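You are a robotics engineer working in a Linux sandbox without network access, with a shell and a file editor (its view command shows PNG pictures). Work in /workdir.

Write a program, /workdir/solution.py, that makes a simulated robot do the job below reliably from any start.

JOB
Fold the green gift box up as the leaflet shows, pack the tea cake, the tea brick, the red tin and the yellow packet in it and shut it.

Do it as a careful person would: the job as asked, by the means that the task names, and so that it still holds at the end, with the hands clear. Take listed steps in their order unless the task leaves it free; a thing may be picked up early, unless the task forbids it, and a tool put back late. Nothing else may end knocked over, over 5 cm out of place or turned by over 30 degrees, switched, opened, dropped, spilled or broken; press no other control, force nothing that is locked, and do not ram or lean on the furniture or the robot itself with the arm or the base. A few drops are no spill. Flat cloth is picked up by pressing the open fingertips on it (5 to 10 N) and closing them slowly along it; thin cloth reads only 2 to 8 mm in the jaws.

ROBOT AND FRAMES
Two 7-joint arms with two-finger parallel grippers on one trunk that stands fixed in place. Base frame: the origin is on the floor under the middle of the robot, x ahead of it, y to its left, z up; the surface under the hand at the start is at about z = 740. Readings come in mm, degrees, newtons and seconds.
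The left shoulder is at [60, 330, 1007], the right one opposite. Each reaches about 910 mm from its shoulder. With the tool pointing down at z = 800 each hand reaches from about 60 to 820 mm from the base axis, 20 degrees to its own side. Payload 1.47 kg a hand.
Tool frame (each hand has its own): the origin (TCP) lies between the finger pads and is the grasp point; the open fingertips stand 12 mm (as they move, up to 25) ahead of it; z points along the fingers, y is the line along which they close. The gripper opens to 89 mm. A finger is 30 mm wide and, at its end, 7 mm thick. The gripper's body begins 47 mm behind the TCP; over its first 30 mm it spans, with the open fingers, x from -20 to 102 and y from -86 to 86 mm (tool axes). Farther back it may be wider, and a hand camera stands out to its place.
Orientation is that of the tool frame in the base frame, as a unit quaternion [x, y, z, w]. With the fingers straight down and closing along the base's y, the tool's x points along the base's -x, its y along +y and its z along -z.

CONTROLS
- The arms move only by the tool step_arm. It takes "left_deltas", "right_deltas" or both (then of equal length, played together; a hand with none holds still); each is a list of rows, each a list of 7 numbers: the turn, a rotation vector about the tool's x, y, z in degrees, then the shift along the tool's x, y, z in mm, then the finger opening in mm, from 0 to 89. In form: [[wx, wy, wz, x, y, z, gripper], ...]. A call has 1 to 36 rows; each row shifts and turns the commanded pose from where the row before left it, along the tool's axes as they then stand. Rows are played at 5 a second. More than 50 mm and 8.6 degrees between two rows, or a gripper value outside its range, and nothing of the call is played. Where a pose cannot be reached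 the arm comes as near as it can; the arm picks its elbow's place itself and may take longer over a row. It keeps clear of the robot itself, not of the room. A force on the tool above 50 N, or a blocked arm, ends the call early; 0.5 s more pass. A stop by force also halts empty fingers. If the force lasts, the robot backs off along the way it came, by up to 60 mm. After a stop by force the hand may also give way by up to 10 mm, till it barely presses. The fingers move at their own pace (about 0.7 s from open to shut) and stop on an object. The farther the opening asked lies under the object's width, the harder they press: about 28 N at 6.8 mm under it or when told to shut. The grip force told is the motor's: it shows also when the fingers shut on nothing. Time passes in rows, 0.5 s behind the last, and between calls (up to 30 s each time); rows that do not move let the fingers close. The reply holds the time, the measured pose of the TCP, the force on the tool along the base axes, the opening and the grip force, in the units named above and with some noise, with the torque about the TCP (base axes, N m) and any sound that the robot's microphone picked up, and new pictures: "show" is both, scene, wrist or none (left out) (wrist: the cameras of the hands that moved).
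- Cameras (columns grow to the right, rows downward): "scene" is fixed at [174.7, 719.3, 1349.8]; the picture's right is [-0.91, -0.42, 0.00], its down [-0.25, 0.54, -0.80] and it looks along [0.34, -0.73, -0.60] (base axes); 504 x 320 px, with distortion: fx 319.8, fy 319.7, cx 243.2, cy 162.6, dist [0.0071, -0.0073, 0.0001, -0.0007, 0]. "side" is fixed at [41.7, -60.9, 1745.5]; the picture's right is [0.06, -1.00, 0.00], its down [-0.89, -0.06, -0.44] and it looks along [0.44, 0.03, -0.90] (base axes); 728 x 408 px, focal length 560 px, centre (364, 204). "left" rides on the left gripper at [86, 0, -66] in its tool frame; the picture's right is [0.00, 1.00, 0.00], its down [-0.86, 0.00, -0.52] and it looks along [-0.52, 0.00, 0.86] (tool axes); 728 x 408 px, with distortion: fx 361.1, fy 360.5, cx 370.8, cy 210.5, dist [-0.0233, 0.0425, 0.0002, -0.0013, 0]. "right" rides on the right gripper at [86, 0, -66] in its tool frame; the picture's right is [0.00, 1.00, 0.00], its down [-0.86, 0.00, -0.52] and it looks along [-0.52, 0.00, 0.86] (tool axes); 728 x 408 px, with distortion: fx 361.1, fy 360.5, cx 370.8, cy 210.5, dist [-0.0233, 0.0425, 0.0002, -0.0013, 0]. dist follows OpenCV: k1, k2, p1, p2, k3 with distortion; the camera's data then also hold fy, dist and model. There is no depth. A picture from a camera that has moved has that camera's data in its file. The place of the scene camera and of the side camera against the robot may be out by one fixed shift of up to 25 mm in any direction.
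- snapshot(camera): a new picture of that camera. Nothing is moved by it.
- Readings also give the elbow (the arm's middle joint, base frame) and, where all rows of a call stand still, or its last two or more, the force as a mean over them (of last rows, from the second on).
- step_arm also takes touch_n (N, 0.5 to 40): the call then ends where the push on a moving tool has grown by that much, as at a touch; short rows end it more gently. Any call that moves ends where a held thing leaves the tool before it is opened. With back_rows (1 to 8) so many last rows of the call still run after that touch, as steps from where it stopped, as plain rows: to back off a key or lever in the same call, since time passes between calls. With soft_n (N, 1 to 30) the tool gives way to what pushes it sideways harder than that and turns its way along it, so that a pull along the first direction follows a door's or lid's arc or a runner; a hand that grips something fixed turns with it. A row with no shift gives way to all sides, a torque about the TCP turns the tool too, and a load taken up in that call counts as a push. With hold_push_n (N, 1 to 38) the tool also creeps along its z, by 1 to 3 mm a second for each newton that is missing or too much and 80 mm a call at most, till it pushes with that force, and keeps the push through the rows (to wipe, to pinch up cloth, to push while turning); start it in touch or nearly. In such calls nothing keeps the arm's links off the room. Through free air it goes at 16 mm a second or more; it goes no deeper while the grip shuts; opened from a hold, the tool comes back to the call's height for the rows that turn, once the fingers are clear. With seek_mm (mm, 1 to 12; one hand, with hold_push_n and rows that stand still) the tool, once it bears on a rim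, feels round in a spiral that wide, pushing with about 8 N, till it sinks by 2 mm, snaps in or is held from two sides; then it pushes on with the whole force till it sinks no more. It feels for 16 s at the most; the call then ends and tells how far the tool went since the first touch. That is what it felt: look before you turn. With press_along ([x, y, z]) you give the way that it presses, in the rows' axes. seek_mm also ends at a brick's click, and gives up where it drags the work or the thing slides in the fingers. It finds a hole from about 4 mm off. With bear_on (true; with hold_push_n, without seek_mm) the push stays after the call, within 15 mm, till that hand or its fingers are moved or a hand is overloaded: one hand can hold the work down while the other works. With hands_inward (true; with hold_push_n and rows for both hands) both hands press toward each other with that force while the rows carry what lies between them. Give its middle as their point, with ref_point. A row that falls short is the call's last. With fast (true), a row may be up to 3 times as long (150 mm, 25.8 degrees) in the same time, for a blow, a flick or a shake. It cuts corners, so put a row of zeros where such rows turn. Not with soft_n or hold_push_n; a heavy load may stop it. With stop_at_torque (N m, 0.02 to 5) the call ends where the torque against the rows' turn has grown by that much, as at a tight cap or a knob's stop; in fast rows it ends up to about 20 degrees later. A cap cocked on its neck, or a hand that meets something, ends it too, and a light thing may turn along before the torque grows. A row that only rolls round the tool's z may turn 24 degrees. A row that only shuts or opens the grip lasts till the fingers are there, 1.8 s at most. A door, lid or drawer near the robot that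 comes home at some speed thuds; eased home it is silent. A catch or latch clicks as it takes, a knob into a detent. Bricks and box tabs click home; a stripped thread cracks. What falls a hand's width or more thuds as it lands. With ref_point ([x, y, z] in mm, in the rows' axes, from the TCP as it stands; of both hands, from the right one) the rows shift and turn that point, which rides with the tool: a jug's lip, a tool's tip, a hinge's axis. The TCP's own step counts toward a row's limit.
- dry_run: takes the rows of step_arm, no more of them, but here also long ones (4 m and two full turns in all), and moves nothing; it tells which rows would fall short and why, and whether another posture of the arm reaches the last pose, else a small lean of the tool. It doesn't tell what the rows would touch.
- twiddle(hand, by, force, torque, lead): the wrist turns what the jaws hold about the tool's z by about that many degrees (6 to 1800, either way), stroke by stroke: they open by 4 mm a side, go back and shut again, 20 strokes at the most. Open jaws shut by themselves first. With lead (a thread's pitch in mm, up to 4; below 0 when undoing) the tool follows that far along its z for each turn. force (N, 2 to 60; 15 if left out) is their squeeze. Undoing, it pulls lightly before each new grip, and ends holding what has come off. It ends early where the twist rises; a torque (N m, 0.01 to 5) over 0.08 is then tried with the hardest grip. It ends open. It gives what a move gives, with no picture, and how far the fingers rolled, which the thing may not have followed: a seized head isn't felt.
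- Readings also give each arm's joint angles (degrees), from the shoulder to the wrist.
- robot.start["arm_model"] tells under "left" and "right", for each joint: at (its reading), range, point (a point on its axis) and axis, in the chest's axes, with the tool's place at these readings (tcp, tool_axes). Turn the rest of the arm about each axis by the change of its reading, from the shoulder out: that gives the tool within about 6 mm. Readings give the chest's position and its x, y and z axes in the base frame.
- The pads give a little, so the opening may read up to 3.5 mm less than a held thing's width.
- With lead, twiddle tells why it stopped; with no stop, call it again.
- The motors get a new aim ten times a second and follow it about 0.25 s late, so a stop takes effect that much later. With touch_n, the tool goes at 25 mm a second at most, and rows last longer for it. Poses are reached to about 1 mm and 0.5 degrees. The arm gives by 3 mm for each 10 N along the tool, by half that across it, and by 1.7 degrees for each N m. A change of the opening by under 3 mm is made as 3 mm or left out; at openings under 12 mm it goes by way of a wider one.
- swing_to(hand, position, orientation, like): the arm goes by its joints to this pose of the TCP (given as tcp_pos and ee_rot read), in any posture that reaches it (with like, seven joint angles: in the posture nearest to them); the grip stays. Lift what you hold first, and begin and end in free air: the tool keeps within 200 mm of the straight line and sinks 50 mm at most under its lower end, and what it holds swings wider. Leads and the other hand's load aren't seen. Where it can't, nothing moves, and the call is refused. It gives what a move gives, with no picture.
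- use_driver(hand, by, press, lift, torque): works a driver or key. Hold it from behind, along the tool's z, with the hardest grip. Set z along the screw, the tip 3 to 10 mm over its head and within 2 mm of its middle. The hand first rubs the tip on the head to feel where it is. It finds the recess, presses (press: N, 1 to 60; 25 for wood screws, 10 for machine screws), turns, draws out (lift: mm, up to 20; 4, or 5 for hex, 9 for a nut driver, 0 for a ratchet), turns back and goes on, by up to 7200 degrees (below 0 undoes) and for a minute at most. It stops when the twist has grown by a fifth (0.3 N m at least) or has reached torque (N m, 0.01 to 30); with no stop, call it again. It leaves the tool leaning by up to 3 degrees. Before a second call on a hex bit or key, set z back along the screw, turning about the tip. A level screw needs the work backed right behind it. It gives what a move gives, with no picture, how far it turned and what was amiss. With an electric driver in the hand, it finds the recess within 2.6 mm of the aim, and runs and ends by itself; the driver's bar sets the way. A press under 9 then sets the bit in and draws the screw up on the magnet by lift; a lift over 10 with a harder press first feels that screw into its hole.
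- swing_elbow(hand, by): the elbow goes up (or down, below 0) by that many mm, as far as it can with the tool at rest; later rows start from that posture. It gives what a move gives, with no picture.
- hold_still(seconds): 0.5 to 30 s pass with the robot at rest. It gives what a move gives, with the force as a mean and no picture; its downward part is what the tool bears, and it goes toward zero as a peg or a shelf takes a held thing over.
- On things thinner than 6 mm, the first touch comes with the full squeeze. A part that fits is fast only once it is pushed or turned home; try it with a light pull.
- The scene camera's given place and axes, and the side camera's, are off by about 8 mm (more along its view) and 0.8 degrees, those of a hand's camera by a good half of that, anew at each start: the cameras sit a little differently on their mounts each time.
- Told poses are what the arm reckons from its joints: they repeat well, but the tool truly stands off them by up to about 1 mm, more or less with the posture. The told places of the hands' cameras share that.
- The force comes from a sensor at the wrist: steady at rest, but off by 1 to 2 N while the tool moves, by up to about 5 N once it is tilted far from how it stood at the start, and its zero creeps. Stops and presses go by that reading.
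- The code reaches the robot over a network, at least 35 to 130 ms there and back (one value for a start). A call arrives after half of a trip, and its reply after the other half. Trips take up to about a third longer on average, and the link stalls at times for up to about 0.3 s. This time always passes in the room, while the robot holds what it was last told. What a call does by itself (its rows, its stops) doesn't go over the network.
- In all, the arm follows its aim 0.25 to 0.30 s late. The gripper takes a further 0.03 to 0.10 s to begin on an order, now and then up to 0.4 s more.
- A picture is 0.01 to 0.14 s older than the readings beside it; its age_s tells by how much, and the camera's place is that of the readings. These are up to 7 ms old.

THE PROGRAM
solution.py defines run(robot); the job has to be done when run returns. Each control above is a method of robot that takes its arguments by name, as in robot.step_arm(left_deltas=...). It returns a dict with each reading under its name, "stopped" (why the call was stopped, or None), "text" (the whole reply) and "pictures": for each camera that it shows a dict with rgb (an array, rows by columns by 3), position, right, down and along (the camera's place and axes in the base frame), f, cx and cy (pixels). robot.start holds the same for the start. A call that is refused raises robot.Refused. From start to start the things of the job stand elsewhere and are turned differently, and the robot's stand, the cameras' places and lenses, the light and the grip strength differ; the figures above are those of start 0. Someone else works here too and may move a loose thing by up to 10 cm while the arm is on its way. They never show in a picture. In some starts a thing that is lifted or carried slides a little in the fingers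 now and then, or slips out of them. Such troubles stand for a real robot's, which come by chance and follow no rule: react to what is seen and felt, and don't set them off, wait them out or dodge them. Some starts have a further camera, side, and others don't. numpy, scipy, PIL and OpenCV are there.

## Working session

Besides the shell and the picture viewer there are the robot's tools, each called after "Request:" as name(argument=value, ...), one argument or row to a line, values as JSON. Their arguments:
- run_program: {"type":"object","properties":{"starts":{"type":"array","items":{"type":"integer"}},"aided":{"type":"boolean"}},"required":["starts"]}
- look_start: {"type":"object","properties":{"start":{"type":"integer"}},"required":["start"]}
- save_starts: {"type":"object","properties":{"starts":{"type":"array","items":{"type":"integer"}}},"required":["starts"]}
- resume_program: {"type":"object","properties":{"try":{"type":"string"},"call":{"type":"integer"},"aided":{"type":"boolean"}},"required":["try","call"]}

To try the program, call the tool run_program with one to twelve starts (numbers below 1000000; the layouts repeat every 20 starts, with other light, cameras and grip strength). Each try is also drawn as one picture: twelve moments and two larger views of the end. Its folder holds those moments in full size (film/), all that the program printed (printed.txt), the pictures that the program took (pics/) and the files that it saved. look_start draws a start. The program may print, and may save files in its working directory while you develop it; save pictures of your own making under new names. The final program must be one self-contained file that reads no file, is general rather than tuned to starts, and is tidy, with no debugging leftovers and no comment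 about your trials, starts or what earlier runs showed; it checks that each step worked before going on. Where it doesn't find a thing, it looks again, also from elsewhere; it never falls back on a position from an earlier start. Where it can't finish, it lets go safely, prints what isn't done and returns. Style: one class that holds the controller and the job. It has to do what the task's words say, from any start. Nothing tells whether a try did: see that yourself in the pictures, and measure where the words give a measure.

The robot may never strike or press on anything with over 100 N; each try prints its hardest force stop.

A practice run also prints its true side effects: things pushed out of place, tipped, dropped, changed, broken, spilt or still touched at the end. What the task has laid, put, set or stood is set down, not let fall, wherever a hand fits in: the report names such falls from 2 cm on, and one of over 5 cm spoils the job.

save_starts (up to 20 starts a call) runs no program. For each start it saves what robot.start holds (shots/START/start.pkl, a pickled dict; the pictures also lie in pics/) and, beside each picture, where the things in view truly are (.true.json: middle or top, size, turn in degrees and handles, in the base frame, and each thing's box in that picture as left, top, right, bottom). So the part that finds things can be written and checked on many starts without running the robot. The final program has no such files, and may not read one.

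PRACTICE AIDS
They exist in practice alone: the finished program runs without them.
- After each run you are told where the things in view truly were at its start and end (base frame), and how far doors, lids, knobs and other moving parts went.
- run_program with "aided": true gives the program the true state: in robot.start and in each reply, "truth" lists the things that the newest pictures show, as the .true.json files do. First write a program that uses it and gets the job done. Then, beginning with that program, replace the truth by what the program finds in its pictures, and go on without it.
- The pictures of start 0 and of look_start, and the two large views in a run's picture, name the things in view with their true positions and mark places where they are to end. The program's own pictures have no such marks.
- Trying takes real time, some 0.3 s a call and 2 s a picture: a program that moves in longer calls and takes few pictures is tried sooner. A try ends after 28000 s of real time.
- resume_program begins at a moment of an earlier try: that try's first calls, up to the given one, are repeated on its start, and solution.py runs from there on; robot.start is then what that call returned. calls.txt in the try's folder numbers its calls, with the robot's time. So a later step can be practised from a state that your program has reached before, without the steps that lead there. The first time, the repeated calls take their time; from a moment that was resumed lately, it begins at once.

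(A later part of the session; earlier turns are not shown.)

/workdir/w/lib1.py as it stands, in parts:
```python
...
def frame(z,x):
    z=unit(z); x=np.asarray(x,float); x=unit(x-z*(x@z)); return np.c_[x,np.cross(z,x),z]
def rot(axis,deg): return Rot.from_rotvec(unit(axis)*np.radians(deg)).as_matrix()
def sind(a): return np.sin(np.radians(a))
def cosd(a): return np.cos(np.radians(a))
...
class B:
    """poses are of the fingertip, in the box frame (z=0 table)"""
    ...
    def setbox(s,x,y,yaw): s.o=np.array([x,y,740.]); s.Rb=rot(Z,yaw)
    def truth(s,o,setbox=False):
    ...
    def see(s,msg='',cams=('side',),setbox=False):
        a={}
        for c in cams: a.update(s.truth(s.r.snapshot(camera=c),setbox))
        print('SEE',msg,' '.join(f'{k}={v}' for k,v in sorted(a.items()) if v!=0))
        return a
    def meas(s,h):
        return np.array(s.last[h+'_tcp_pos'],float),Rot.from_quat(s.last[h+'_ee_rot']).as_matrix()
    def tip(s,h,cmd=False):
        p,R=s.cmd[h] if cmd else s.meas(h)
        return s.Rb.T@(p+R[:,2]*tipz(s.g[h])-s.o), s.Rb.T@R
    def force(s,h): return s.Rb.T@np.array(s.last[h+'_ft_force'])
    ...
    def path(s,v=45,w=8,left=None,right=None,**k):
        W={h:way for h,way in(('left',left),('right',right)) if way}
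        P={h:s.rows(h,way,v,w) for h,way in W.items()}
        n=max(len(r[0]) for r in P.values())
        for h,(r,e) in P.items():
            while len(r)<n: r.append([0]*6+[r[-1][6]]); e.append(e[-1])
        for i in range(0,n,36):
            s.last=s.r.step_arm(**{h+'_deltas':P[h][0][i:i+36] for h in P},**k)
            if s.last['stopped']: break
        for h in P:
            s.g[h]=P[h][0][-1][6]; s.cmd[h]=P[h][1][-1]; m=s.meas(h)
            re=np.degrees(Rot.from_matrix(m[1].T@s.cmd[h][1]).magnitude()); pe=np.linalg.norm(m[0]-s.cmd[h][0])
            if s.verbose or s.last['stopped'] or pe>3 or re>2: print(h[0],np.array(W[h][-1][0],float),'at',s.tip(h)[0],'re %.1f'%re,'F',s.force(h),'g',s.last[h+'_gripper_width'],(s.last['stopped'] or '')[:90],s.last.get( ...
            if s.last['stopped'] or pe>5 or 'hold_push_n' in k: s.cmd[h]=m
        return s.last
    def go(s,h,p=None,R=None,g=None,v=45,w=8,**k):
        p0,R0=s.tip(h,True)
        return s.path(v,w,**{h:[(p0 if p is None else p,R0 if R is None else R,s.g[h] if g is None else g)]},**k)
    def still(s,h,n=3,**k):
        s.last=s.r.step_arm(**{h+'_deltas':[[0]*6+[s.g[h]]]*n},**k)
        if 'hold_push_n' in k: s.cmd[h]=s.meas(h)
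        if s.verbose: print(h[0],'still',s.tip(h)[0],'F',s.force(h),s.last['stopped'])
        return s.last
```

Request:
run_program(
  starts=[0],
  aided=true,
)

```text
start 0: the program ran to its end; ended at 11 s after 7 calls; force stops 0; side effects: none; picture: runs/008_start0/film.png
truly, at the start (base frame, mm): green gift box middle [443.0, 84.0, 741.0], turned -177.0 degrees; tea cake middle [552.0, 333.0, 750.0], turned -88.0 degrees; green gift box inside top [444.0, 83.0, 743.0], turned -177.0 degrees; tea brick middle [517.0, -395.0, 749.0], turned 95.0 degrees; red tin middle [378.0, 382.0, 750.0], turned 154.0 degrees; yellow packet middle [354.0, -461.0, 750.0], turned 141.0 degrees; green gift box front wall middle [438.0, 189.0, 741.0], turned to -0.0 degrees (shut 90.0, open 0.0); green gift box wall top middle [437.0, 216.0, 741.0], turned to -0.0 degrees (shut 90.0, open 0.0); green gift box inner wall middle [436.0, 243.0, 741.0], turned to 0.0 degrees (shut 90.0, open 0.0); green gift box right front ear middle [328.0, 186.0, 741.0], turned to -0.0 degrees (shut 90.0, open 0.0); green gift box lid middle [453.0, -121.0, 741.0], turned to 0.0 degrees (shut 90.0, open 0.0); green gift box lid flap middle [458.0, -216.0, 741.0], turned to 0.0 degrees (shut 90.0, open 0.0); green gift box left front ear middle [548.0, 197.0, 741.0], turned to -0.0 degrees (shut 90.0, open 0.0); green gift box right lid wing middle [354.0, -129.0, 741.0], turned to 0.0 degrees (shut 90.0, open 0.0); green gift box right side middle [333.0, 79.0, 741.0], turned to 0.0 degrees (shut 90.0, open 0.0); green gift box left lid wing middle [554.0, -119.0, 741.0], turned to 0.0 degrees (shut 90.0, open 0.0)
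truly, at the end (base frame, mm): green gift box middle [443.0, 84.0, 741.0], turned -177.0 degrees; tea cake middle [552.0, 333.0, 750.0], turned -88.0 degrees; green gift box inside top [444.0, 83.0, 743.0], turned -177.0 degrees; tea brick middle [517.0, -395.0, 749.0], turned 95.0 degrees; red tin middle [378.0, 382.0, 750.0], turned 154.0 degrees; yellow packet middle [354.0, -461.0, 750.0], turned 141.0 degrees; green gift box left side middle [554.0, 90.0, 741.0], turned to 0.0 degrees (shut 90.0, open 0.0); green gift box right side middle [333.0, 79.0, 741.0], turned to 0.0 degrees (shut 90.0, open 0.0); green gift box left front ear middle [548.0, 197.0, 741.0], turned to -0.0 degrees (shut 90.0, open 0.0); green gift box front wall middle [438.0, 189.0, 741.0], turned to -0.0 degrees (shut 90.0, open 0.0); green gift box right front ear middle [328.0, 186.0, 741.0], turned to -0.0 degrees (shut 90.0, open 0.0); green gift box back wall middle [449.0, -21.0, 741.0], turned to -0.0 degrees (shut 90.0, open 0.0); green gift box left back ear middle [558.0, -15.0, 741.0], turned to 0.0 degrees (shut 90.0, open 0.0); green gift box right back ear middle [339.0, -26.0, 741.0], turned to 0.0 degrees (shut 90.0, open 0.0); green gift box wall top middle [437.0, 216.0, 741.0], turned to -0.0 degrees (shut 90.0, open 0.0); green gift box inner wall middle [436.0, 243.0, 741.0], turned to 0.0 degrees (shut 90.0, open 0.0)
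truly, parts that move: green gift box front wall turns from 90 (shut) to 0 (open) degrees: -0 at the start, -0 to -0 on the way, -0 at the end; green gift box wall top turns from 90 (shut) to 0 (open) degrees: -0 at the start, -0 to -0 on the way, -0 at the end; green gift box inner wall turns from 90 (shut) to 0 (open) degrees: 0 at the start, 0 to 0 on the way, 0 at the end; green gift box right front ear turns from 90 (shut) to 0 (open) degrees: -0 at the start, -0 to -0 on the way, -0 at the end; green gift box lid turns from 90 (shut) to 0 (open) degrees: 0 at the start, 0 to 0 on the way, 0 at the end; green gift box lid flap turns from 90 (shut) to 0 (open) degrees: 0 at the start, 0 to 0 on the way, 0 at the end; green gift box left front ear turns from 90 (shut) to 0 (open) degrees: -0 at the start, -0 to -0 on the way, -0 at the end; green gift box right lid wing turns from 90 (shut) to 0 (open) degrees: 0 at the start, 0 to 0 on the way, 0 at the end
372.0, -125.0, 741.0], 'now': 0.0, 'shut_open': [90.0, 0.0]}, {'name': 'green gift box right side', 'centre': [333.0, 79.0, 741.0], 'moves': 'turns', 'axis': [-0.05, 1.0, 0.0], 'pivot': [357.0, 80.0, 741.0], 'now': 0.0, 'shut_open': [90.0, 0.0]}, {'name': 'green gift box left lid wing', 'centre': [554.0, -119.0, 741.0], 'handles': [[567.0, -129.0, 741.0]], 'moves': 'turns', 'axis': [0.05, -1.0, 0.0], 'pivot': [535.0, -117.0, 741.0], 'now': 0.0, 'shut_open': [90.0, 0.0]}], 'pictures': {}}
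l [-55.   0.  60.] at [-40.4 -21.7 105.2] re 18.8 F [ 0.4 -0.   0.1] g 0.0  
time_s: 3.0
left_tcp_pos: [483.8, 114.0, 868.5]
left_ee_rot: [0.547, 0.826, -0.126, 0.043]
left_ft_force: [-0.4, 0.0, 0.1]
left_torque: [0.0, -0.02, 0.04]
left_gripper_width: 0.0
left_finger_force: 22.9
left_joint angles: [132.1, -104.3, -69.8, 119.8, -83.9, 101.8, -175.5]
left_elbow: [290.1, 511.0, 952.0]
left hand out of reach, approached as far as the arm can: row 9 (row 9: joint 7 at its end (1 is at the shoulder); short by 8.0 mm and 3.0 degrees)
right_tcp_pos: [434.9, -157.7, 1052.6]
right_ee_rot: [0.0, 1.0, 0.0, 0.0]
right_ft_force: [0.3, 0.0, -0.3]
right_torque: [0.0, 0.06, 0.01]
right_gripper_width: 88.8
right_finger_force: 0.0
right_joint angles: [85.9, -22.7, -51.1, 115.9, -17.9, 79.4, -139.6]
right_elbow: [95.0, -416.0, 1289.9]
left joints allow a turn about the tool's z of: [0.0, -360.0]
chest position: [-0.1, 0.0, 1007.0]
chest axes: [[1.0, 0.0, 0.0], [0.0, 1.0, 0.0], [0.0, 0.0, 1.0]]
l [-55.   0.  60.] at [-56.   -0.3  60.3] re 0.3 F [0.2 0.3 0.3] g 0.0  
every row is in reach
r [160.   0.  60.] at [160.8   0.4  60.1] re 0.1 F [ 0.1 -0.2 -0.1] g 0.0  
r [40.  0. 60.] at [47.2 -5.6 60.6] re 2.9 F [16.5  1.2  4.5] g 0.0  
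time_s: 11.2
left_tcp_pos: [508.7, 98.4, 821.7]
left_ee_rot: [-0.019, 0.985, -0.151, -0.082]
left_ft_force: [16.0, 2.2, -4.1]
left_torque: [-0.33, 1.22, -0.38]
left_gripper_width: 0.0
left_finger_force: 22.4
left_joint angles: [133.0, -97.8, -80.8, 111.9, -78.1, 89.3, -112.5]
left_elbow: [297.0, 508.2, 976.0]
right_tcp_pos: [394.6, 86.7, 824.8]
right_ee_rot: [-0.038, 0.999, 0.007, 0.021]
right_ft_force: [-16.4, -2.1, 4.5]
right_torque: [0.37, -1.7, 0.34]
right_gripper_width: 0.0
right_finger_force: 22.6
right_joint angles: [86.7, 26.4, -37.6, 114.0, 20.9, 44.2, -147.0]
right_elbow: [102.0, -165.2, 1251.1]
right joints allow a turn about the tool's z of: [350.0, -30.0]
chest position: [-0.1, 0.0, 1007.0]
chest axes: [[1.0, 0.0, 0.0], [0.0, 1.0, 0.0], [0.0, 0.0, 1.0]]
```

```bash
cd /workdir; head -c 2500 $(ls -d runs/* | tail -1)/printed.txt
```

```text
{'stopped': None, 'text': 'left hand would fall short: row 9, 10, 11 (row 9: joint 7 at its end (1 is at the shoulder); short by 8.0 mm and 3.0 degrees; another posture of the arm reaches the last pose)', 'left hand would fall short': 'row 9, 10, 11 (row 9: joint 7 at its end (1 is at the shoulder); short by 8.0 mm and 3.0 degrees; another posture of the arm reaches the last pose)', 'truth': [{'name': 'green gift box', 'centre': [443.0, 84.0, 741.0], 'size': [173.0, 163.0, 3.0], 'yaw': -177.0, 'tilt': 0, 'foot_top_z': [740.0, 743.0]}, {'name': 'tea cake', 'centre': [552.0, 333.0, 750.0], 'size': [56.0, 56.0, 20.0], 'yaw': -88.0, 'tilt': 0, 'foot_top_z': [740.0, 760.0]}, {'name': 'green gift box inside', 'top': [444.0, 83.0, 743.0], 'size': [146.0, 126.0], 'yaw': -177.0}, {'name': 'tea brick', 'centre': [517.0, -395.0, 749.0], 'size': [58.0, 42.0, 19.0], 'yaw': 95.0, 'tilt': 0, 'foot_top_z': [740.0, 759.0]}, {'name': 'red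 tin', 'centre': [378.0, 382.0, 750.0], 'size': [53.0, 53.0, 21.0], 'yaw': 154.0, 'tilt': 0, 'foot_top_z': [740.0, 761.0]}, {'name': 'yellow packet', 'centre': [354.0, -461.0, 750.0], 'size': [50.0, 50.0, 21.0], 'yaw': 141.0, 'tilt': 0, 'foot_top_z': [740.0, 761.0]}, {'name': 'green gift box front wall', 'centre': [438.0, 189.0, 741.0], 'moves': 'turns', 'axis': [1.0, 0.05, 0.0], 'pivot': [440.0, 166.0, 741.0], 'now': -0.0, 'shut_open': [90.0, 0.0]}, {'name': 'green gift box wall top', 'centre': [437.0, 216.0, 741.0], 'moves': 'turns', 'axis': [1.0, 0.05, 0.0], 'pivot': [437.0, 213.0, 741.0], 'now': -0.0, 'shut_open': [90.0, 0.0]}, {'name': 'green gift box inner wall', 'centre': [436.0, 243.0, 741.0], 'handles': [[435.0, 258.0, 741.0]], 'moves': 'turns', 'axis': [1.0, 0.05, 0.0], 'pivot': [437.0, 220.0, 741.0], 'now': 0.0, 'shut_open': [90.0, 0.0]}, {'name': 'green gift box right front ear', 'centre': [328.0, 186.0, 741.0], 'handles': [[332.0, 209.0, 741.0]], 'moves': 'turns', 'axis': [1.0, 0.05, 0.0], 'pivot': [329.0, 157.0, 741.0], 'now': -0.0, 'shut_open': [90.0, 0.0]}, {'name': 'green gift box lid', 'centre': [453.0, -121.0, 741.0], 'moves': 'turns', 'axis': [-1.0, -0.05, 0.0], 'pivot': [450.0, -44.0, 741.0], 'now': 0.0, 'shut_open': [90.0, 0.0]}, {'name': 'green gift box lid flap', 'centre': [458.0, -216.0, 741.0], 'handles': [[459.0, -228.0, 741.0]], 'moves': 'turns', 'axis': [-1.0, -0.05, 0.0], 'pivot': [457.0, -197.0, 741.0], 'now': 0.0, 'shut_open': [90.0, 0.0]}, {'name': 'green gift box left front ear', 'centre': [548.0, 197.0, 74
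```

```bash
cd /workdir; cat >> w/lib1.py <<'E'
    def roll(s,h,deg):
        n=int(np.ceil(abs(deg)/24)); s.last=s.r.step_arm(**{h+'_deltas':[[0,0,deg/n,0,0,0,s.g[h]]]*n})
        s.cmd[h]=(s.cmd[h][0],s.cmd[h][1]@rot(Z,deg))
E
cat > w/e3.py <<'E'
def run(robot):
    b=B(robot)
    D=frame(-Z,X)
    RL=frame([0.15,.2,-1],-X)
    b.roll('left',-170)
    b.path(left=[([-55,0,60],RL,0)],right=[([160,0,60],D,0)])
    b.go('left',[-55,0,7]); b.still('left',6,hold_push_n=30,bear_on=True,press_along=list(RL.T@-Z)); b.see('held')
    F=12
    b.go('right',[154,0,5]); b.go('right',[154,0,-3],v=1,touch_n=2)
    z0=b.tip('right')[0][2]
    b.go('right',[154,0,z0+.6]); b.go('right',[140,0,z0+.6],v=1,touch_n=2)
    k=dict(hold_push_n=F,press_along=list(D.T@-X))
    b.still('right',3,**k)
    p=b.tip('right')[0]; r=47.5
    b.path(right=[(p+[r*cosd(a)-r,0,r*sind(a)],D,0) for a in np.arange(4,41,4)],**k)
    b.see('up')
    b.go('right',b.tip('right')[0]+[30,0,0]); b.see('rel')
    robot.hold_still(seconds=10); b.see('10s')
E
cat w/lib1.py w/e3.py > solution.py
```

```text
(no output)
```

Request:
run_program(
  starts=[0],
  aided=true,
)

```text
start 0: the program ran to its end; ended at 30 s after 16 calls; force stops 0; side effects: gift box is still touched; picture: runs/009_start0/film.png
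truly, at the start (base frame, mm): green gift box middle [443.0, 84.0, 741.0], turned -177.0 degrees; tea cake middle [552.0, 333.0, 750.0], turned -88.0 degrees; green gift box inside top [444.0, 83.0, 743.0], turned -177.0 degrees; tea brick middle [517.0, -395.0, 749.0], turned 95.0 degrees; red tin middle [378.0, 382.0, 750.0], turned 154.0 degrees; yellow packet middle [354.0, -461.0, 750.0], turned 141.0 degrees; green gift box front wall middle [438.0, 189.0, 741.0], turned to -0.0 degrees (shut 90.0, open 0.0); green gift box wall top middle [437.0, 216.0, 741.0], turned to -0.0 degrees (shut 90.0, open 0.0); green gift box inner wall middle [436.0, 243.0, 741.0], turned to 0.0 degrees (shut 90.0, open 0.0); green gift box right front ear middle [328.0, 186.0, 741.0], turned to -0.0 degrees (shut 90.0, open 0.0); green gift box lid middle [453.0, -121.0, 741.0], turned to 0.0 degrees (shut 90.0, open 0.0); green gift box lid flap middle [458.0, -216.0, 741.0], turned to 0.0 degrees (shut 90.0, open 0.0); green gift box left front ear middle [548.0, 197.0, 741.0], turned to -0.0 degrees (shut 90.0, open 0.0); green gift box right lid wing middle [354.0, -129.0, 741.0], turned to 0.0 degrees (shut 90.0, open 0.0); green gift box right side middle [333.0, 79.0, 741.0], turned to 0.0 degrees (shut 90.0, open 0.0); green gift box left lid wing middle [554.0, -119.0, 741.0], turned to 0.0 degrees (shut 90.0, open 0.0)
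truly, at the end (base frame, mm): green gift box middle [454.0, 82.0, 741.0], turned -178.0 degrees; tea cake middle [552.0, 333.0, 750.0], turned -88.0 degrees; green gift box inside top [454.0, 81.0, 743.0], turned -178.0 degrees; tea brick middle [517.0, -395.0, 749.0], turned 95.0 degrees; red tin middle [378.0, 382.0, 750.0], turned 154.0 degrees; yellow packet middle [354.0, -461.0, 750.0], turned 141.0 degrees; green gift box left side middle [564.0, 87.0, 742.0], turned to 1.6 degrees (shut 90.0, open 0.0); green gift box right side middle [344.0, 78.0, 743.0], turned to 4.3 degrees (shut 90.0, open 0.0); green gift box left front ear middle [559.0, 194.0, 742.0], turned to 0.1 degrees (shut 90.0, open 0.0); green gift box front wall middle [450.0, 188.0, 742.0], turned to 0.2 degrees (shut 90.0, open 0.0); green gift box left back ear middle [568.0, -18.0, 742.0], turned to 0.5 degrees (shut 90.0, open 0.0); green gift box back wall middle [458.0, -23.0, 742.0], turned to 0.8 degrees (shut 90.0, open 0.0); green gift box right back ear middle [349.0, -27.0, 743.0], turned to -0.0 degrees (shut 90.0, open 0.0); green gift box right front ear middle [340.0, 185.0, 743.0], turned to -0.1 degrees (shut 90.0, open 0.0); green gift box wall top middle [449.0, 214.0, 742.0], turned to -0.0 degrees (shut 90.0, open 0.0); green gift box inner wall middle [447.0, 241.0, 742.0], turned to -0.0 degrees (shut 90.0, open 0.0)
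truly, parts that move: green gift box front wall turns from 90 (shut) to 0 (open) degrees: -0 at the start, -0 to 0.2 on the way, 0.2 at the end; green gift box wall top turns from 90 (shut) to 0 (open) degrees: -0 at the start, -0 to -0 on the way, -0 at the end; green gift box inner wall turns from 90 (shut) to 0 (open) degrees: 0 at the start, 0 to 0 on the way, -0 at the end; green gift box right front ear turns from 90 (shut) to 0 (open) degrees: -0 at the start, -0.1 to -0 on the way, -0.1 at the end; green gift box lid turns from 90 (shut) to 0 (open) degrees: 0 at the start, 0 to 0 on the way, 0 at the end; green gift box lid flap turns from 90 (shut) to 0 (open) degrees: 0 at the start, 0 to 0 on the way, 0 at the end; green gift box left front ear turns from 90 (shut) to 0 (open) degrees: -0 at the start, -0 to 0.1 on the way, 0.1 at the end; green gift box right lid wing turns from 90 (shut) to 0 (open) degrees: 0 at the start, 0 to 0 on the way, 0 at the end
l [-55.   0.  60.] at [-54.6  -0.4  59.6] re 0.3 F [-0.  -0.1  0.1] g 0.0  
r [160.   0.  60.] at [159.6   0.1  59.5] re 0.3 F [-0.2 -0.2 -0.2] g 0.0  
l [-55.   0.   7.] at [-55.6   0.1   7.4] re 0.1 F [-0.1  0.2  0.2] g 0.0  
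l still [-58.1   0.9   4.5] F [10.9 -5.8 30.9] None
SEE held BW=0.1 LBE=0.1 LS=0.1 box=(446.0, 83.0, 741.0, -177.0, 0)
r [154.   0.   5.] at [154.1  -0.1   5.2] re 0.3 F [ 0.2 -0.1 -0.4] g 0.0  
r [154.   0.  -3.] at [154.7   0.1   0. ] re 0.3 F [ 0.3 -0.4 -0.2] g 0.0 stopped in row 8 (right hand): the force on the tool changed by as much as was asked; the  
r [154.    0.    0.6] at [153.8  -0.    0.1] re 0.0 F [-0.2 -0.3 -0.1] g 0.0  
r [140.    0.    0.6] at [145.4   0.1   0.4] re 0.2 F [ 0.1 -0.3 -0.4] g 0.0 stopped in row 12 (right hand): the force on the tool changed by as much as was asked; the 
r still [141.8  -0.3   0.3] F [8.4 0.6 2.2] None
r [130.7  -0.3  30.8] at [124.1   0.3  31. ] re 0.8 F [ 0.4  0.2 -0.2] g 0.0  
SEE up BW=0.8 FW=0.2 LBE=0.5 LFE=0.1 LS=1.6 RFE=-0.1 RS=4.3 box=(454.0, 82.0, 741.0, -178.0, 0)
r [154.1   0.3  31. ] at [153.9   0.3  31.1] re 0.2 F [ 0.5 -0.1  0.1] g 0.0  
SEE rel BW=0.8 FW=0.2 LBE=0.5 LFE=0.1 LS=1.6 RFE=-0.1 RS=4.3 box=(454.0, 82.0, 741.0, -178.0, 0)
SEE 10s BW=0.8 FW=0.2 LBE=0.5 LFE=0.1 LS=1.6 RFE=-0.1 RS=4.3 box=(454.0, 82.0, 741.0, -178.0, 0)
```

```bash
cd /workdir; cat > w/e3.py <<'E'
def run(robot):
    b=B(robot); b.verbose=False
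    D=frame(-Z,Y)
    b.roll('left',-80); b.roll('right',-80)
    def both(x,z,**k):
        b.path(left=[([-x-6,0,z],D,0)],right=[([x+6,0,z],D,0)],**k)
    def rep(m):
        b.still('left',2); l,r=b.tip('left')[0],b.tip('right')[0]
        print(m,l[::2],r[::2],'F',b.force('left')[::2],b.force('right')[::2],end=' ')
        a=b.truth(robot.snapshot(camera='side')); print(a.get('LS'),a.get('RS'),a.get('box')[:3])
    both(142,60); both(142,4); both(142,.3)
    both(134,.3,v=2); rep('134')
    both(131,.3); rep('131')
    both(129,.3); rep('129')
    both(128,3); rep('128')
    both(127,6); rep('127')
    both(126,10); rep('126')
    both(125,14); rep('125')
    both(123,19); rep('123')
    both(120,24); rep('120')
    both(115,30); rep('115')
    both(138,30); rep('rel')
E
cat w/lib1.py w/e3.py > solution.py
```

```text
(no output)
```

Request:
run_program(
  starts=[0],
  aided=true,
)

```text
start 0: the program ran to its end; ended at 30 s after 38 calls; force stops 0; side effects: none; picture: runs/010_start0/film.png
truly, at the start (base frame, mm): green gift box middle [443.0, 84.0, 741.0], turned -177.0 degrees; tea cake middle [552.0, 333.0, 750.0], turned -88.0 degrees; green gift box inside top [444.0, 83.0, 743.0], turned -177.0 degrees; tea brick middle [517.0, -395.0, 749.0], turned 95.0 degrees; red tin middle [378.0, 382.0, 750.0], turned 154.0 degrees; yellow packet middle [354.0, -461.0, 750.0], turned 141.0 degrees; green gift box front wall middle [438.0, 189.0, 741.0], turned to -0.0 degrees (shut 90.0, open 0.0); green gift box wall top middle [437.0, 216.0, 741.0], turned to -0.0 degrees (shut 90.0, open 0.0); green gift box inner wall middle [436.0, 243.0, 741.0], turned to 0.0 degrees (shut 90.0, open 0.0); green gift box right front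 ear middle [328.0, 186.0, 741.0], turned to -0.0 degrees (shut 90.0, open 0.0); green gift box lid middle [453.0, -121.0, 741.0], turned to 0.0 degrees (shut 90.0, open 0.0); green gift box lid flap middle [458.0, -216.0, 741.0], turned to 0.0 degrees (shut 90.0, open 0.0); green gift box left front ear middle [548.0, 197.0, 741.0], turned to -0.0 degrees (shut 90.0, open 0.0); green gift box right lid wing middle [354.0, -129.0, 741.0], turned to 0.0 degrees (shut 90.0, open 0.0); green gift box right side middle [333.0, 79.0, 741.0], turned to 0.0 degrees (shut 90.0, open 0.0); green gift box left lid wing middle [554.0, -119.0, 741.0], turned to 0.0 degrees (shut 90.0, open 0.0)
truly, at the end (base frame, mm): green gift box middle [443.0, 85.0, 742.0], turned -177.0 degrees; tea cake middle [552.0, 333.0, 750.0], turned -88.0 degrees; green gift box inside top [443.0, 83.0, 743.0], turned -177.0 degrees; tea brick middle [517.0, -395.0, 749.0], turned 95.0 degrees; red tin middle [378.0, 382.0, 750.0], turned 154.0 degrees; green gift box right side middle [333.0, 79.0, 742.0], turned to -0.0 degrees (shut 90.0, open 0.0); green gift box left side middle [553.0, 91.0, 742.0], turned to -0.1 degrees (shut 90.0, open 0.0); green gift box right back ear middle [338.0, -25.0, 742.0], turned to 0.1 degrees (shut 90.0, open 0.0); green gift box left back ear middle [558.0, -14.0, 742.0], turned to 0.1 degrees (shut 90.0, open 0.0); green gift box left front ear middle [547.0, 198.0, 742.0], turned to 0.1 degrees (shut 90.0, open 0.0); green gift box right front ear middle [327.0, 186.0, 742.0], turned to 0.0 degrees (shut 90.0, open 0.0); gift box leaflet middle [744.0, 98.0, 873.0], turned -102.0 degrees; green gift box back wall middle [448.0, -20.0, 742.0], turned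 to -0.0 degrees (shut 90.0, open 0.0); green gift box front wall middle [437.0, 190.0, 742.0], turned to -0.0 degrees (shut 90.0, open 0.0); green gift box wall top middle [436.0, 217.0, 742.0], turned to -0.0 degrees (shut 90.0, open 0.0); green gift box right lid wing middle [354.0, -128.0, 742.0], turned to 0.0 degrees (shut 90.0, open 0.0)
truly, parts that move: green gift box front wall turns from 90 (shut) to 0 (open) degrees: -0 at the start, -0 to -0 on the way, -0 at the end; green gift box wall top turns from 90 (shut) to 0 (open) degrees: -0 at the start, -0 to -0 on the way, -0 at the end; green gift box inner wall turns from 90 (shut) to 0 (open) degrees: 0 at the start, 0 to 0 on the way, 0 at the end; green gift box right front ear turns from 90 (shut) to 0 (open) degrees: -0 at the start, -0 to 0.1 on the way, 0 at the end; green gift box lid turns from 90 (shut) to 0 (open) degrees: 0 at the start, 0 to 0 on the way, 0 at the end; green gift box lid flap turns from 90 (shut) to 0 (open) degrees: 0 at the start, 0 to 0 on the way, 0 at the end; green gift box left front ear turns from 90 (shut) to 0 (open) degrees: -0 at the start, -0 to 0.1 on the way, 0.1 at the end; green gift box right lid wing turns from 90 (shut) to 0 (open) degrees: 0 at the start, 0 to 0 on the way, 0 at the end
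134 [-139.9    0.6] [139.9   1.2] F [-0.8  0.3] [-0.1  1.3] -0.0 -0.0 (443.0, 84.0, 742.0)
131 [-139.3    1.4] [139.1   2.2] F [-4.5 -0.4] [2.9 4.3] -0.0 -0.0 (443.0, 85.0, 742.0)
l [-135.     0.     0.3] at [-136.9   -0.2    2.9] re 0.4 F [-1.7 -0.8  3.6] g 0.0  
r [135.    0.    0.3] at [137.1  -0.5   2.6] re 0.4 F [ 2.9 -0.6  4. ] g 0.0  
129 [-136.8    2.8] [136.8   2.5] F [-1.7  3.7] [2.8 3.9] -0.1 -0.0 (443.0, 85.0, 742.0)
128 [-134.2    3.1] [134.2   3.1] F [-0.1  1.1] [ 0.  -0.3] -0.1 -0.0 (443.0, 85.0, 742.0)
127 [-133.2    6.4] [133.2   6.1] F [0.2 0. ] [-0.4 -0.4] -0.1 -0.0 (443.0, 85.0, 742.0)
126 [-132.3   10.2] [132.1  10.3] F [ 0.  -0.1] [ 0.2 -0.5] -0.1 -0.0 (443.0, 85.0, 742.0)
125 [-131.2   14.2] [131.3  14.4] F [-0.1 -0.2] [-0.2 -0.4] -0.1 -0.0 (443.0, 85.0, 742.0)
123 [-129.    18.8] [129.2  19.6] F [ 0.2 -0.1] [ 0.3 -0.3] -0.1 -0.0 (443.0, 85.0, 742.0)
120 [-126.3   23.7] [126.3  24.1] F [0.  0.1] [-0.2 -0.5] -0.1 -0.0 (443.0, 85.0, 742.0)
115 [-120.9   30.2] [120.9  30.3] F [0. 0.] [-0.  -0.7] -0.1 -0.0 (443.0, 85.0, 742.0)
rel [-143.8   30.4] [144.1  30.6] F [0.2 0.1] [ 0.1 -0.1] -0.1 -0.0 (443.0, 85.0, 742.0)
```

```bash
cd /workdir; cat > w/e4.py <<'E'
def run(robot):
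    b=B(robot); b.verbose=False
    b.setbox(400,-300,0)
    import io,contextlib
    D=frame(-Z,-X)
    b.go('right',[0,0,60],D,0)
    def probe(R,g,name):
        with contextlib.redirect_stdout(io.StringIO()):
            b.go('right',[0,0,15+(g/2+6)*abs(R[2,1])+15*abs(R[2,0])],R,g); b.go('right',[0,0,4+(g/2+6)*abs(R[2,1])+15*abs(R[2,0])])
            b.go('right',[0,0,-10],v=1,touch_n=2)
            b.go('right',b.tip('right')[0]-[0,0,1.]); b.still('right')
        p,Rm=b.meas('right'); print(name,g,'n',np.round(-Rm[2],3).tolist(),'h %.1f'%(p[2]-740),'F',b.force('right'),'T',b.last['right_torque'])
    probe(D,0,'0')
    for a in(10,25,45,60): probe(D@rot(X,a),0,f'x{a}')
    probe(D,0,'0')
    for a in(10,25,45): probe(D@rot(Y,a),0,f'y{a}')
    probe(D,0,'0')
    for a in(10,25,45): probe(D@rot(X,a),50,f'x{a}')
    probe(D,0,'0')
    p=b.tip('right',True)[0]
    b.go('right',p-[0,0,3]); 
    for i in range(3):
        b.go('right',p+[0,8*(i+1),-3],v=2); print(b.force('right'))
    b.go('right',[0,0,60])
E
cat w/lib1.py w/e4.py > solution.py
```

```text
(no output)
```

Request:
run_program(
  starts=[0],
  aided=true,
)

```text
start 0: the program ran to its end; ended at 94 s after 76 calls; force stops 0; side effects: none; picture: runs/011_start0/film.png
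truly, at the start (base frame, mm): green gift box middle [443.0, 84.0, 741.0], turned -177.0 degrees; tea cake middle [552.0, 333.0, 750.0], turned -88.0 degrees; green gift box inside top [444.0, 83.0, 743.0], turned -177.0 degrees; tea brick middle [517.0, -395.0, 749.0], turned 95.0 degrees; red tin middle [378.0, 382.0, 750.0], turned 154.0 degrees; yellow packet middle [354.0, -461.0, 750.0], turned 141.0 degrees; green gift box front wall middle [438.0, 189.0, 741.0], turned to -0.0 degrees (shut 90.0, open 0.0); green gift box wall top middle [437.0, 216.0, 741.0], turned to -0.0 degrees (shut 90.0, open 0.0); green gift box inner wall middle [436.0, 243.0, 741.0], turned to 0.0 degrees (shut 90.0, open 0.0); green gift box right front ear middle [328.0, 186.0, 741.0], turned to -0.0 degrees (shut 90.0, open 0.0); green gift box lid middle [453.0, -121.0, 741.0], turned to 0.0 degrees (shut 90.0, open 0.0); green gift box lid flap middle [458.0, -216.0, 741.0], turned to 0.0 degrees (shut 90.0, open 0.0); green gift box left front ear middle [548.0, 197.0, 741.0], turned to -0.0 degrees (shut 90.0, open 0.0); green gift box right lid wing middle [354.0, -129.0, 741.0], turned to 0.0 degrees (shut 90.0, open 0.0); green gift box right side middle [333.0, 79.0, 741.0], turned to 0.0 degrees (shut 90.0, open 0.0); green gift box left lid wing middle [554.0, -119.0, 741.0], turned to 0.0 degrees (shut 90.0, open 0.0)
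truly, at the end (base frame, mm): green gift box middle [444.0, 84.0, 741.0], turned -177.0 degrees; tea cake middle [552.0, 333.0, 750.0], turned -88.0 degrees; green gift box inside top [444.0, 83.0, 743.0], turned -177.0 degrees; tea brick middle [517.0, -395.0, 749.0], turned 95.0 degrees; red tin middle [378.0, 382.0, 750.0], turned 154.0 degrees; yellow packet middle [354.0, -461.0, 750.0], turned 141.0 degrees; green gift box lid flap middle [458.0, -216.0, 741.0], turned to 0.0 degrees (shut 90.0, open 0.0); green gift box right lid wing middle [354.0, -129.0, 742.0], turned to 0.1 degrees (shut 90.0, open 0.0); green gift box lid middle [454.0, -121.0, 741.0], turned to -0.0 degrees (shut 90.0, open 0.0); green gift box left lid wing middle [554.0, -119.0, 741.0], turned to -0.0 degrees (shut 90.0, open 0.0); green gift box right back ear middle [339.0, -26.0, 742.0], turned to 0.0 degrees (shut 90.0, open 0.0); green gift box back wall middle [449.0, -21.0, 741.0], turned to 0.0 degrees (shut 90.0, open 0.0); green gift box front wall middle [438.0, 190.0, 741.0], turned to 0.0 degrees (shut 90.0, open 0.0); green gift box wall top middle [437.0, 216.0, 741.0], turned to -0.0 degrees (shut 90.0, open 0.0); green gift box inner wall middle [436.0, 243.0, 741.0], turned to -0.0 degrees (shut 90.0, open 0.0); green gift box right front ear middle [328.0, 186.0, 742.0], turned to 0.0 degrees (shut 90.0, open 0.0)
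truly, parts that move: green gift box front wall turns from 90 (shut) to 0 (open) degrees: -0 at the start, -0 to -0 on the way, 0 at the end; green gift box wall top turns from 90 (shut) to 0 (open) degrees: -0 at the start, -0 to -0 on the way, -0 at the end; green gift box inner wall turns from 90 (shut) to 0 (open) degrees: 0 at the start, 0 to 0 on the way, -0 at the end; green gift box right front ear turns from 90 (shut) to 0 (open) degrees: -0 at the start, -0 to -0 on the way, 0 at the end; green gift box lid turns from 90 (shut) to 0 (open) degrees: 0 at the start, 0 to 0 on the way, -0 at the end; green gift box lid flap turns from 90 (shut) to 0 (open) degrees: 0 at the start, 0 to 0 on the way, 0 at the end; green gift box left front ear turns from 90 (shut) to 0 (open) degrees: -0 at the start, -0 to -0 on the way, -0 at the end; green gift box right lid wing turns from 90 (shut) to 0 (open) degrees: 0 at the start, 0 to 0.1 on the way, 0.1 at the end
0 0 n [-0.002, -0.0, 1.0] h 23.9 F [-1.7  0.1  4.3] T [-0.07, 0.06, 0.0]
x10 0 n [-0.002, 0.173, 0.985] h 24.3 F [-1.7  0.1  4.7] T [-0.09, 0.04, 0.0]
x25 0 n [-0.002, 0.424, 0.906] h 23.4 F [-1.2  0.1  2.9] T [-0.09, -0.05, 0.02]
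x45 0 n [0.004, 0.709, 0.705] h 20.5 F [-1.4 -0.2  2.8] T [-0.08, -0.05, 0.07]
x60 0 n [-0.002, 0.86, 0.51] h 27.2 F [-1.5 -0.6  7. ] T [0.38, -0.05, 0.14]
0 0 n [-0.002, 0.022, 1.0] h 24.3 F [-1.1 -0.4  2.7] T [-0.02, -0.02, 0.01]
y10 0 n [-0.171, -0.0, 0.985] h 26.3 F [-1.  -0.1  2.7] T [-0.07, 0.01, 0.0]
y25 0 n [-0.42, 0.003, 0.908] h 28.2 F [-0.8 -0.7  2.8] T [0.02, 0.02, -0.02]
y45 0 n [-0.709, -0.006, 0.705] h 27.6 F [-1.6 -0.4  2.7] T [0.02, 0.01, -0.03]
0 0 n [0.0, 0.004, 1.0] h 24.1 F [-0.7 -0.1  2.5] T [-0.04, 0.04, 0.01]
x10 50 n [0.0, 0.171, 0.985] h 27.4 F [-0.6 -0.3  2.3] T [0.06, 0.05, 0.0]
x25 50 n [0.0, 0.424, 0.906] h 32.9 F [-0.2 -0.1  2.4] T [0.09, 0.0, 0.03]
x45 50 n [0.002, 0.707, 0.707] h 37.6 F [-0.9  0.   2.6] T [0.02, -0.05, 0.07]
0 0 n [-0.0, 0.004, 1.0] h 23.9 F [-0.7 -0.7  3.1] T [0.03, 0.04, 0.01]
r [ 0.  -0.7 -4.2] at [ 0.  -0.7 -0.3] re 0.0 F [-3.7 -2.2 11.7] g 0.0  
r [ 0.   7.3 -4.2] at [1.6 4.4 0. ] re 0.5 F [-1.1 -6.  10.7] g 0.0  
[-1.1 -6.  10.7]
r [ 0.  15.3 -4.2] at [ 2.2 13.5 -0.3] re 0.3 F [ -0.3 -12.2  21.1] g 0.0  
[ -0.3 -12.2  21.1]
r [ 0.  23.3 -4.2] at [ 2.5 21.2 -0.2] re 0.3 F [  0.  -12.3  21.1] g 0.0  
[  0.  -12.3  21.1]
r [ 0.  0. 60.] at [-4.7  4.4 51.3] re 0.9 F [0.1 0.5 0. ] g 0.0
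```

```bash
cd /workdir; cat > w/e3.py <<'E'
def run(robot):
    b=B(robot); b.verbose=False
    D=frame(-Z,Y); G=40
    b.roll('left',-80); b.roll('right',-80)
    def pose(sg,x,z,t):
        R=rot(Y,sg*t)@D
        inward=R[:,1]*np.sign(R[0,1])*-sg
        return (np.array([sg*x,0,z])+inward*G/2,R,G),inward
    def both(x,z,t=6,**k):
        b.path(left=[pose(-1,x,z,t)[0]],right=[pose(1,x,z,t)[0]],**k)
    def edge(h):
        p,R=b.tip(h); sg=1 if h=='right' else -1
        return (p+R[:,1]*np.sign(R[0,1])*sg*G/2)[::2]
    def rep(m):
        b.still('left',2)
        print(m,edge('left'),edge('right'),'F',b.force('left')[::2],b.force('right')[::2],end=' ')
        a=b.truth(robot.snapshot(camera='side')); print(a.get('LS'),a.get('RS'),a.get('box')[:3])
    both(142,60); both(142,4); both(142,0)
    for x,z in((134,0),(131,0),(129,0),(128,3),(127,6),(126,10),(125,14),(123,19),(120,24),(115,30)):
        both(x,z,v=3); rep(x)
    both(138,30); rep('rel')
E
cat w/lib1.py w/e3.py > solution.py
```

```text
(no output)
```

Request:
run_program(
  starts=[0],
  aided=true,
)

```text
start 0: the program ran to its end; ended at 34 s after 38 calls; force stops 0; side effects: gift box right side is still touched; gift box left side is still touched; picture: runs/012_start0/film.png
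truly, at the start (base frame, mm): green gift box middle [443.0, 84.0, 741.0], turned -177.0 degrees; tea cake middle [552.0, 333.0, 750.0], turned -88.0 degrees; green gift box inside top [444.0, 83.0, 743.0], turned -177.0 degrees; tea brick middle [517.0, -395.0, 749.0], turned 95.0 degrees; red tin middle [378.0, 382.0, 750.0], turned 154.0 degrees; yellow packet middle [354.0, -461.0, 750.0], turned 141.0 degrees; green gift box front wall middle [438.0, 189.0, 741.0], turned to -0.0 degrees (shut 90.0, open 0.0); green gift box wall top middle [437.0, 216.0, 741.0], turned to -0.0 degrees (shut 90.0, open 0.0); green gift box inner wall middle [436.0, 243.0, 741.0], turned to 0.0 degrees (shut 90.0, open 0.0); green gift box right front ear middle [328.0, 186.0, 741.0], turned to -0.0 degrees (shut 90.0, open 0.0); green gift box lid middle [453.0, -121.0, 741.0], turned to 0.0 degrees (shut 90.0, open 0.0); green gift box lid flap middle [458.0, -216.0, 741.0], turned to 0.0 degrees (shut 90.0, open 0.0); green gift box left front ear middle [548.0, 197.0, 741.0], turned to -0.0 degrees (shut 90.0, open 0.0); green gift box right lid wing middle [354.0, -129.0, 741.0], turned to 0.0 degrees (shut 90.0, open 0.0); green gift box right side middle [333.0, 79.0, 741.0], turned to 0.0 degrees (shut 90.0, open 0.0); green gift box left lid wing middle [554.0, -119.0, 741.0], turned to 0.0 degrees (shut 90.0, open 0.0)
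truly, at the end (base frame, mm): green gift box middle [443.0, 82.0, 741.0], turned -177.0 degrees; tea cake middle [552.0, 333.0, 750.0], turned -88.0 degrees; green gift box inside top [443.0, 80.0, 743.0], turned -177.0 degrees; tea brick middle [517.0, -395.0, 749.0], turned 95.0 degrees; red tin middle [378.0, 382.0, 750.0], turned 154.0 degrees; yellow packet middle [354.0, -461.0, 750.0], turned 141.0 degrees; green gift box left side middle [551.0, 87.0, 751.0], turned to 23.6 degrees (shut 90.0, open 0.0); green gift box right side middle [336.0, 77.0, 754.0], turned to 30.8 degrees (shut 90.0, open 0.0); green gift box right back ear middle [341.0, -28.0, 754.0], turned to 0.0 degrees (shut 90.0, open 0.0); green gift box left back ear middle [556.0, -17.0, 751.0], turned to -0.0 degrees (shut 90.0, open 0.0); green gift box left front ear middle [545.0, 194.0, 751.0], turned to -0.0 degrees (shut 90.0, open 0.0); green gift box right front ear middle [331.0, 184.0, 754.0], turned to 0.0 degrees (shut 90.0, open 0.0); green gift box back wall middle [448.0, -23.0, 741.0], turned to 0.0 degrees (shut 90.0, open 0.0); green gift box front wall middle [438.0, 187.0, 742.0], turned to 0.1 degrees (shut 90.0, open 0.0); green gift box wall top middle [436.0, 214.0, 742.0], turned to -0.0 degrees (shut 90.0, open 0.0); gift box leaflet middle [744.0, 98.0, 873.0], turned -102.0 degrees
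truly, parts that move: green gift box front wall turns from 90 (shut) to 0 (open) degrees: -0 at the start, -0 to 0.2 on the way, 0.1 at the end; green gift box wall top turns from 90 (shut) to 0 (open) degrees: -0 at the start, -0 to -0 on the way, -0 at the end; green gift box inner wall turns from 90 (shut) to 0 (open) degrees: 0 at the start, 0 to 0 on the way, -0 at the end; green gift box right front ear turns from 90 (shut) to 0 (open) degrees: -0 at the start, -0 to -0 on the way, 0 at the end; green gift box lid turns from 90 (shut) to 0 (open) degrees: 0 at the start, 0 to 0 on the way, 0 at the end; green gift box lid flap turns from 90 (shut) to 0 (open) degrees: 0 at the start, 0 to 0 on the way, 0 at the end; green gift box left front ear turns from 90 (shut) to 0 (open) degrees: -0 at the start, -0 to -0 on the way, -0 at the end; green gift box right lid wing turns from 90 (shut) to 0 (open) degrees: 0 at the start, 0 to 0 on the way, 0 at the end
134 [-134.1    1.3] [133.9   0.9] F [-1.3  2.7] [1.7 2.1] 0.0 0.0 (443.0, 84.0, 741.0)
131 [-132.9    1. ] [133.    0.8] F [-4.6  0.9] [5.2 2.3] -0.0 -0.0 (443.0, 84.0, 741.0)
l [-109.1    0.     2.1] at [-112.5   -1.1    2.8] re 0.7 F [-7.3 -0.3 -0.2] g 41.6  
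r [109.1   0.    2.1] at [112.9  -0.8   2.7] re 0.8 F [7.3 0.7 3.1] g 41.6  
129 [-132.5    1.1] [132.8   0.8] F [-7.4 -0.3] [7.4 2.9] -0.0 -0.0 (443.0, 85.0, 742.0)
l [-108.1    0.     5.1] at [-112.4   -1.5    7. ] re 0.9 F [-8.5 -0.2 -0.1] g 42.0  
r [108.1   0.    5.1] at [112.8  -0.1   3.2] re 0.7 F [ 8.9  0.  -0.9] g 42.0  
128 [-132.2    5.3] [132.9   0.9] F [-8.6 -0.2] [ 8.7 -0.8] 0.0 -0.0 (443.0, 85.0, 744.0)
l [-107.1    0.     8.1] at [-112.6   -1.2    9.8] re 0.9 F [-9.2 -0.4 -0.3] g 42.0  
r [107.1   0.    8.1] at [112.3  -0.5   6.1] re 0.9 F [ 9.7  0.1 -0.5] g 42.0  
127 [-132.7    8.1] [132.1   4.2] F [-9.2 -0.4] [ 9.6 -0.6] 0.1 0.1 (444.0, 85.0, 747.0)
l [-106.1    0.    12.1] at [-110.9   -0.7   14.5] re 0.6 F [-16.1  -0.6   0. ] g 43.2  
r [106.1   0.   12.1] at [110.6  -0.8  11.8] re 0.3 F [16.3  0.  -0.7] g 43.2  
126 [-130.8   12.5] [130.6   9.9] F [-15.9  -0.1] [16.4 -0.7] 9.4 9.0 (444.0, 85.0, 744.0)
l [-105.1    0.    16.1] at [-106.8   -1.1   18.5] re 0.6 F [-16.6  -0.3   1.7] g 43.6  
r [105.1   0.   16.1] at [110.8  -0.4  16. ] re 0.4 F [17.6 -0.   0.2] g 43.6  
125 [-126.8   16.3] [130.6  14.3] F [-17.7   1.7] [17.6  0.4] 19.1 17.0 (442.0, 85.0, 741.0)
l [-103.1    0.    21.1] at [-105.3   -0.5   24.4] re 0.6 F [-17.6  -1.1   4.2] g 43.6  
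r [103.1   0.   21.1] at [105.3  -1.1  24.4] re 0.7 F [20.4  1.7  5.4] g 44.0  
123 [-125.3   22.5] [125.   22.8] F [-17.4   4.3] [20.4  5.8] 27.5 28.3 (443.0, 85.0, 741.0)
l [-100.1    0.    26.1] at [-101.7   -0.4   30.5] re 0.6 F [-15.4  -1.5   5.7] g 43.2  
r [100.1   0.   26.1] at [101.   -1.1  31.4] re 0.5 F [18.8  0.9  8.4] g 44.0  
120 [-121.6   28.7] [120.6  29.8] F [-15.3   5.9] [18.7  8.7] 36.6 38.6 (443.0, 85.0, 741.0)
l [-95.1   0.   32.1] at [-96.   -0.6  37.4] re 0.6 F [-13.3  -2.8   8.2] g 42.8  
r [95.1  0.  32.1] at [96.2 -0.9 36.1] re 0.2 F [20.9  1.7 14.8] g 44.4  
115 [-115.8   35.8] [115.8  34.4] F [-13.4   8.4] [20.7 15. ] 48.3 46.1 (444.0, 85.0, 741.0)
l [-118.1    0.    32.1] at [-107.8    2.    22.9] re 1.8 F [-3.4 -0.1  1.1] g 41.2  
r [118.1   0.   32.1] at [106.9   1.8  27.8] re 1.7 F [ 3.2 -0.2  0.1] g 40.8  
rel [-127.6   20.2] [126.8  25.1] F [-3.   1.6] [3.  0.1] 23.6 30.8 (443.0, 82.0, 741.0)
```

```bash
cd /workdir; python3 - <<'E'
s=open('w/lib1.py').read()
s=s.replace("""            if s.last['stopped'] or pe>5 or 'hold_push_n' in k: s.cmd[h]=m
""","""            short='out of reach' in s.last['text']
            if short: print('SHORT',[l for l in s.last['text'].split('\\n') if 'out of reach' in l])
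            if s.last['stopped'] or short or 'hold_push_n' in k or (np.linalg.norm(s.force(h))<1.5 and (pe>1.5 or re>1)): s.cmd[h]=m
""").replace("if s.verbose or s.last['stopped'] or pe>3 or re>2:","if s.verbose or (s.last['stopped'] and 'touch_n' not in k):")
open('w/lib1.py','w').write(s)
E
cat > w/e5.py <<'E'
def fold(b,h,c,e,L,name,cam,over=(120,)):
    c=np.array(c,float); e=np.array(e,float); t=np.cross(e,Z)
    def R(th): return frame(-cosd(th)*Z+sind(th)*e,cam)
    def ep(th): return cosd(th)*e+sind(th)*Z
    def rep(m):
        b.still(h,2); p,Rm=b.tip(h); F=b.force(h); a=b.truth(robot_.snapshot(camera='side'))
        print(m,'tip %.1f %.1f'%((p-c)@e,p[2]),'th %.1f'%np.degrees(np.arcsin(Rm[:,2]@e)),'F %.1f %.1f'%(F@e,F[2]),'g',b.last[h+'_gripper_width'],b.last[h+'_finger_force'],name,a.get(name),a.get('box'))
    a0=25.; g=L+a0+8; th=-np.degrees(3/g); dep=8
    def pose(a,z,th,g): return (c-a*e+z*Z+ep(th)*(g/2+5.3),R(th),g)
    b.path(**{h:[pose(a0+5.3,50,th,g),pose(a0+5.3,6,th,g)]})
    b.path(v=3,**{h:[pose(a0+5.3,3-dep+.4,th,g)]}); rep('down')
    g=L+a0-4
    b.path(**{h:[pose(a0+5.3+2,3-dep+.4,th,g)]}); rep('closed')
    for als in((5,10),(15,20,25,30),(35,40,45),(50,55,60)):
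        way=[]
        for al in als:
            dx=a0+5.3+L*cosd(al); dz=L*sind(al)-3+1.5*(1-cosd(al))
            th=np.degrees(np.arctan2(dz,dx)); gg=np.hypot(dx,dz)-5.3-4-al/15
            if g-gg>2: g-=3.05
            way.append(pose(a0+5.3+2,3-dep,th,g))
        b.path(**{h:way}); rep(al)
    g2=L+a0+5
    b.path(**{h:[pose(a0+7,3-dep,th,g2)]*2+[pose(a0+7,10,th,g2),pose(a0+7,60,0,g2)]}); rep('rel')
    a=b.truth(robot_.snapshot(camera='side'),True); al=b.ang[name]
    def P(x,z,th,g): return (c+x*e+z*Z,R(th),g)
    g=L*cosd(al)+16
    b.path(**{h:[P(g/2-8,50,0,g),P(g/2-8,9,0,g)]})
    way=[]; d=L*sind(al)-9
    for a in np.linspace(al,90,7):
        g=max(d/np.tan(np.radians(a))+3/sind(a),0) if a<89 else 0
        way.append(P(L*cosd(a)+1.5-g/2,L*sind(a)-d,0,g))
    b.path(**{h:way+[way[-1]]*2}); rep('pinch')
    r=L-d-1.5
    for o in over:
        b.path(w=5,**{h:[P(r*cosd(a),1.5+r*sind(a),a-90,0) for a in np.linspace(90,o,5)]}); rep(o)
        back=o-28
        b.path(w=5,**{h:[P(r*cosd(a),1.5+r*sind(a),a-90,0) for a in np.linspace(o,back,5)]}); rep(back)
        b.path(**{h:[P(r*cosd(back),1.5+r*sind(back),back-90,25)]*3}); rep('open')
        b.path(**{h:[P(0,1.5+r,0,25),P(0,1.5+r,0,0),P(0,1.5+r,0,0)][:1 if o==over[-1] else 3]})
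    b.path(**{h:[P(0,120,0,25)]})
def run(robot):
    global robot_; robot_=robot
    b=B(robot); b.verbose=False
    b.roll('right',-80); b.go('left',[0,-250,200])
    fold(b,'right',[86.5,0,0],X,47.5,'RS',Y,(100,120,140))
E
cat w/lib1.py w/e5.py > solution.py
```

```text
(no output)
```

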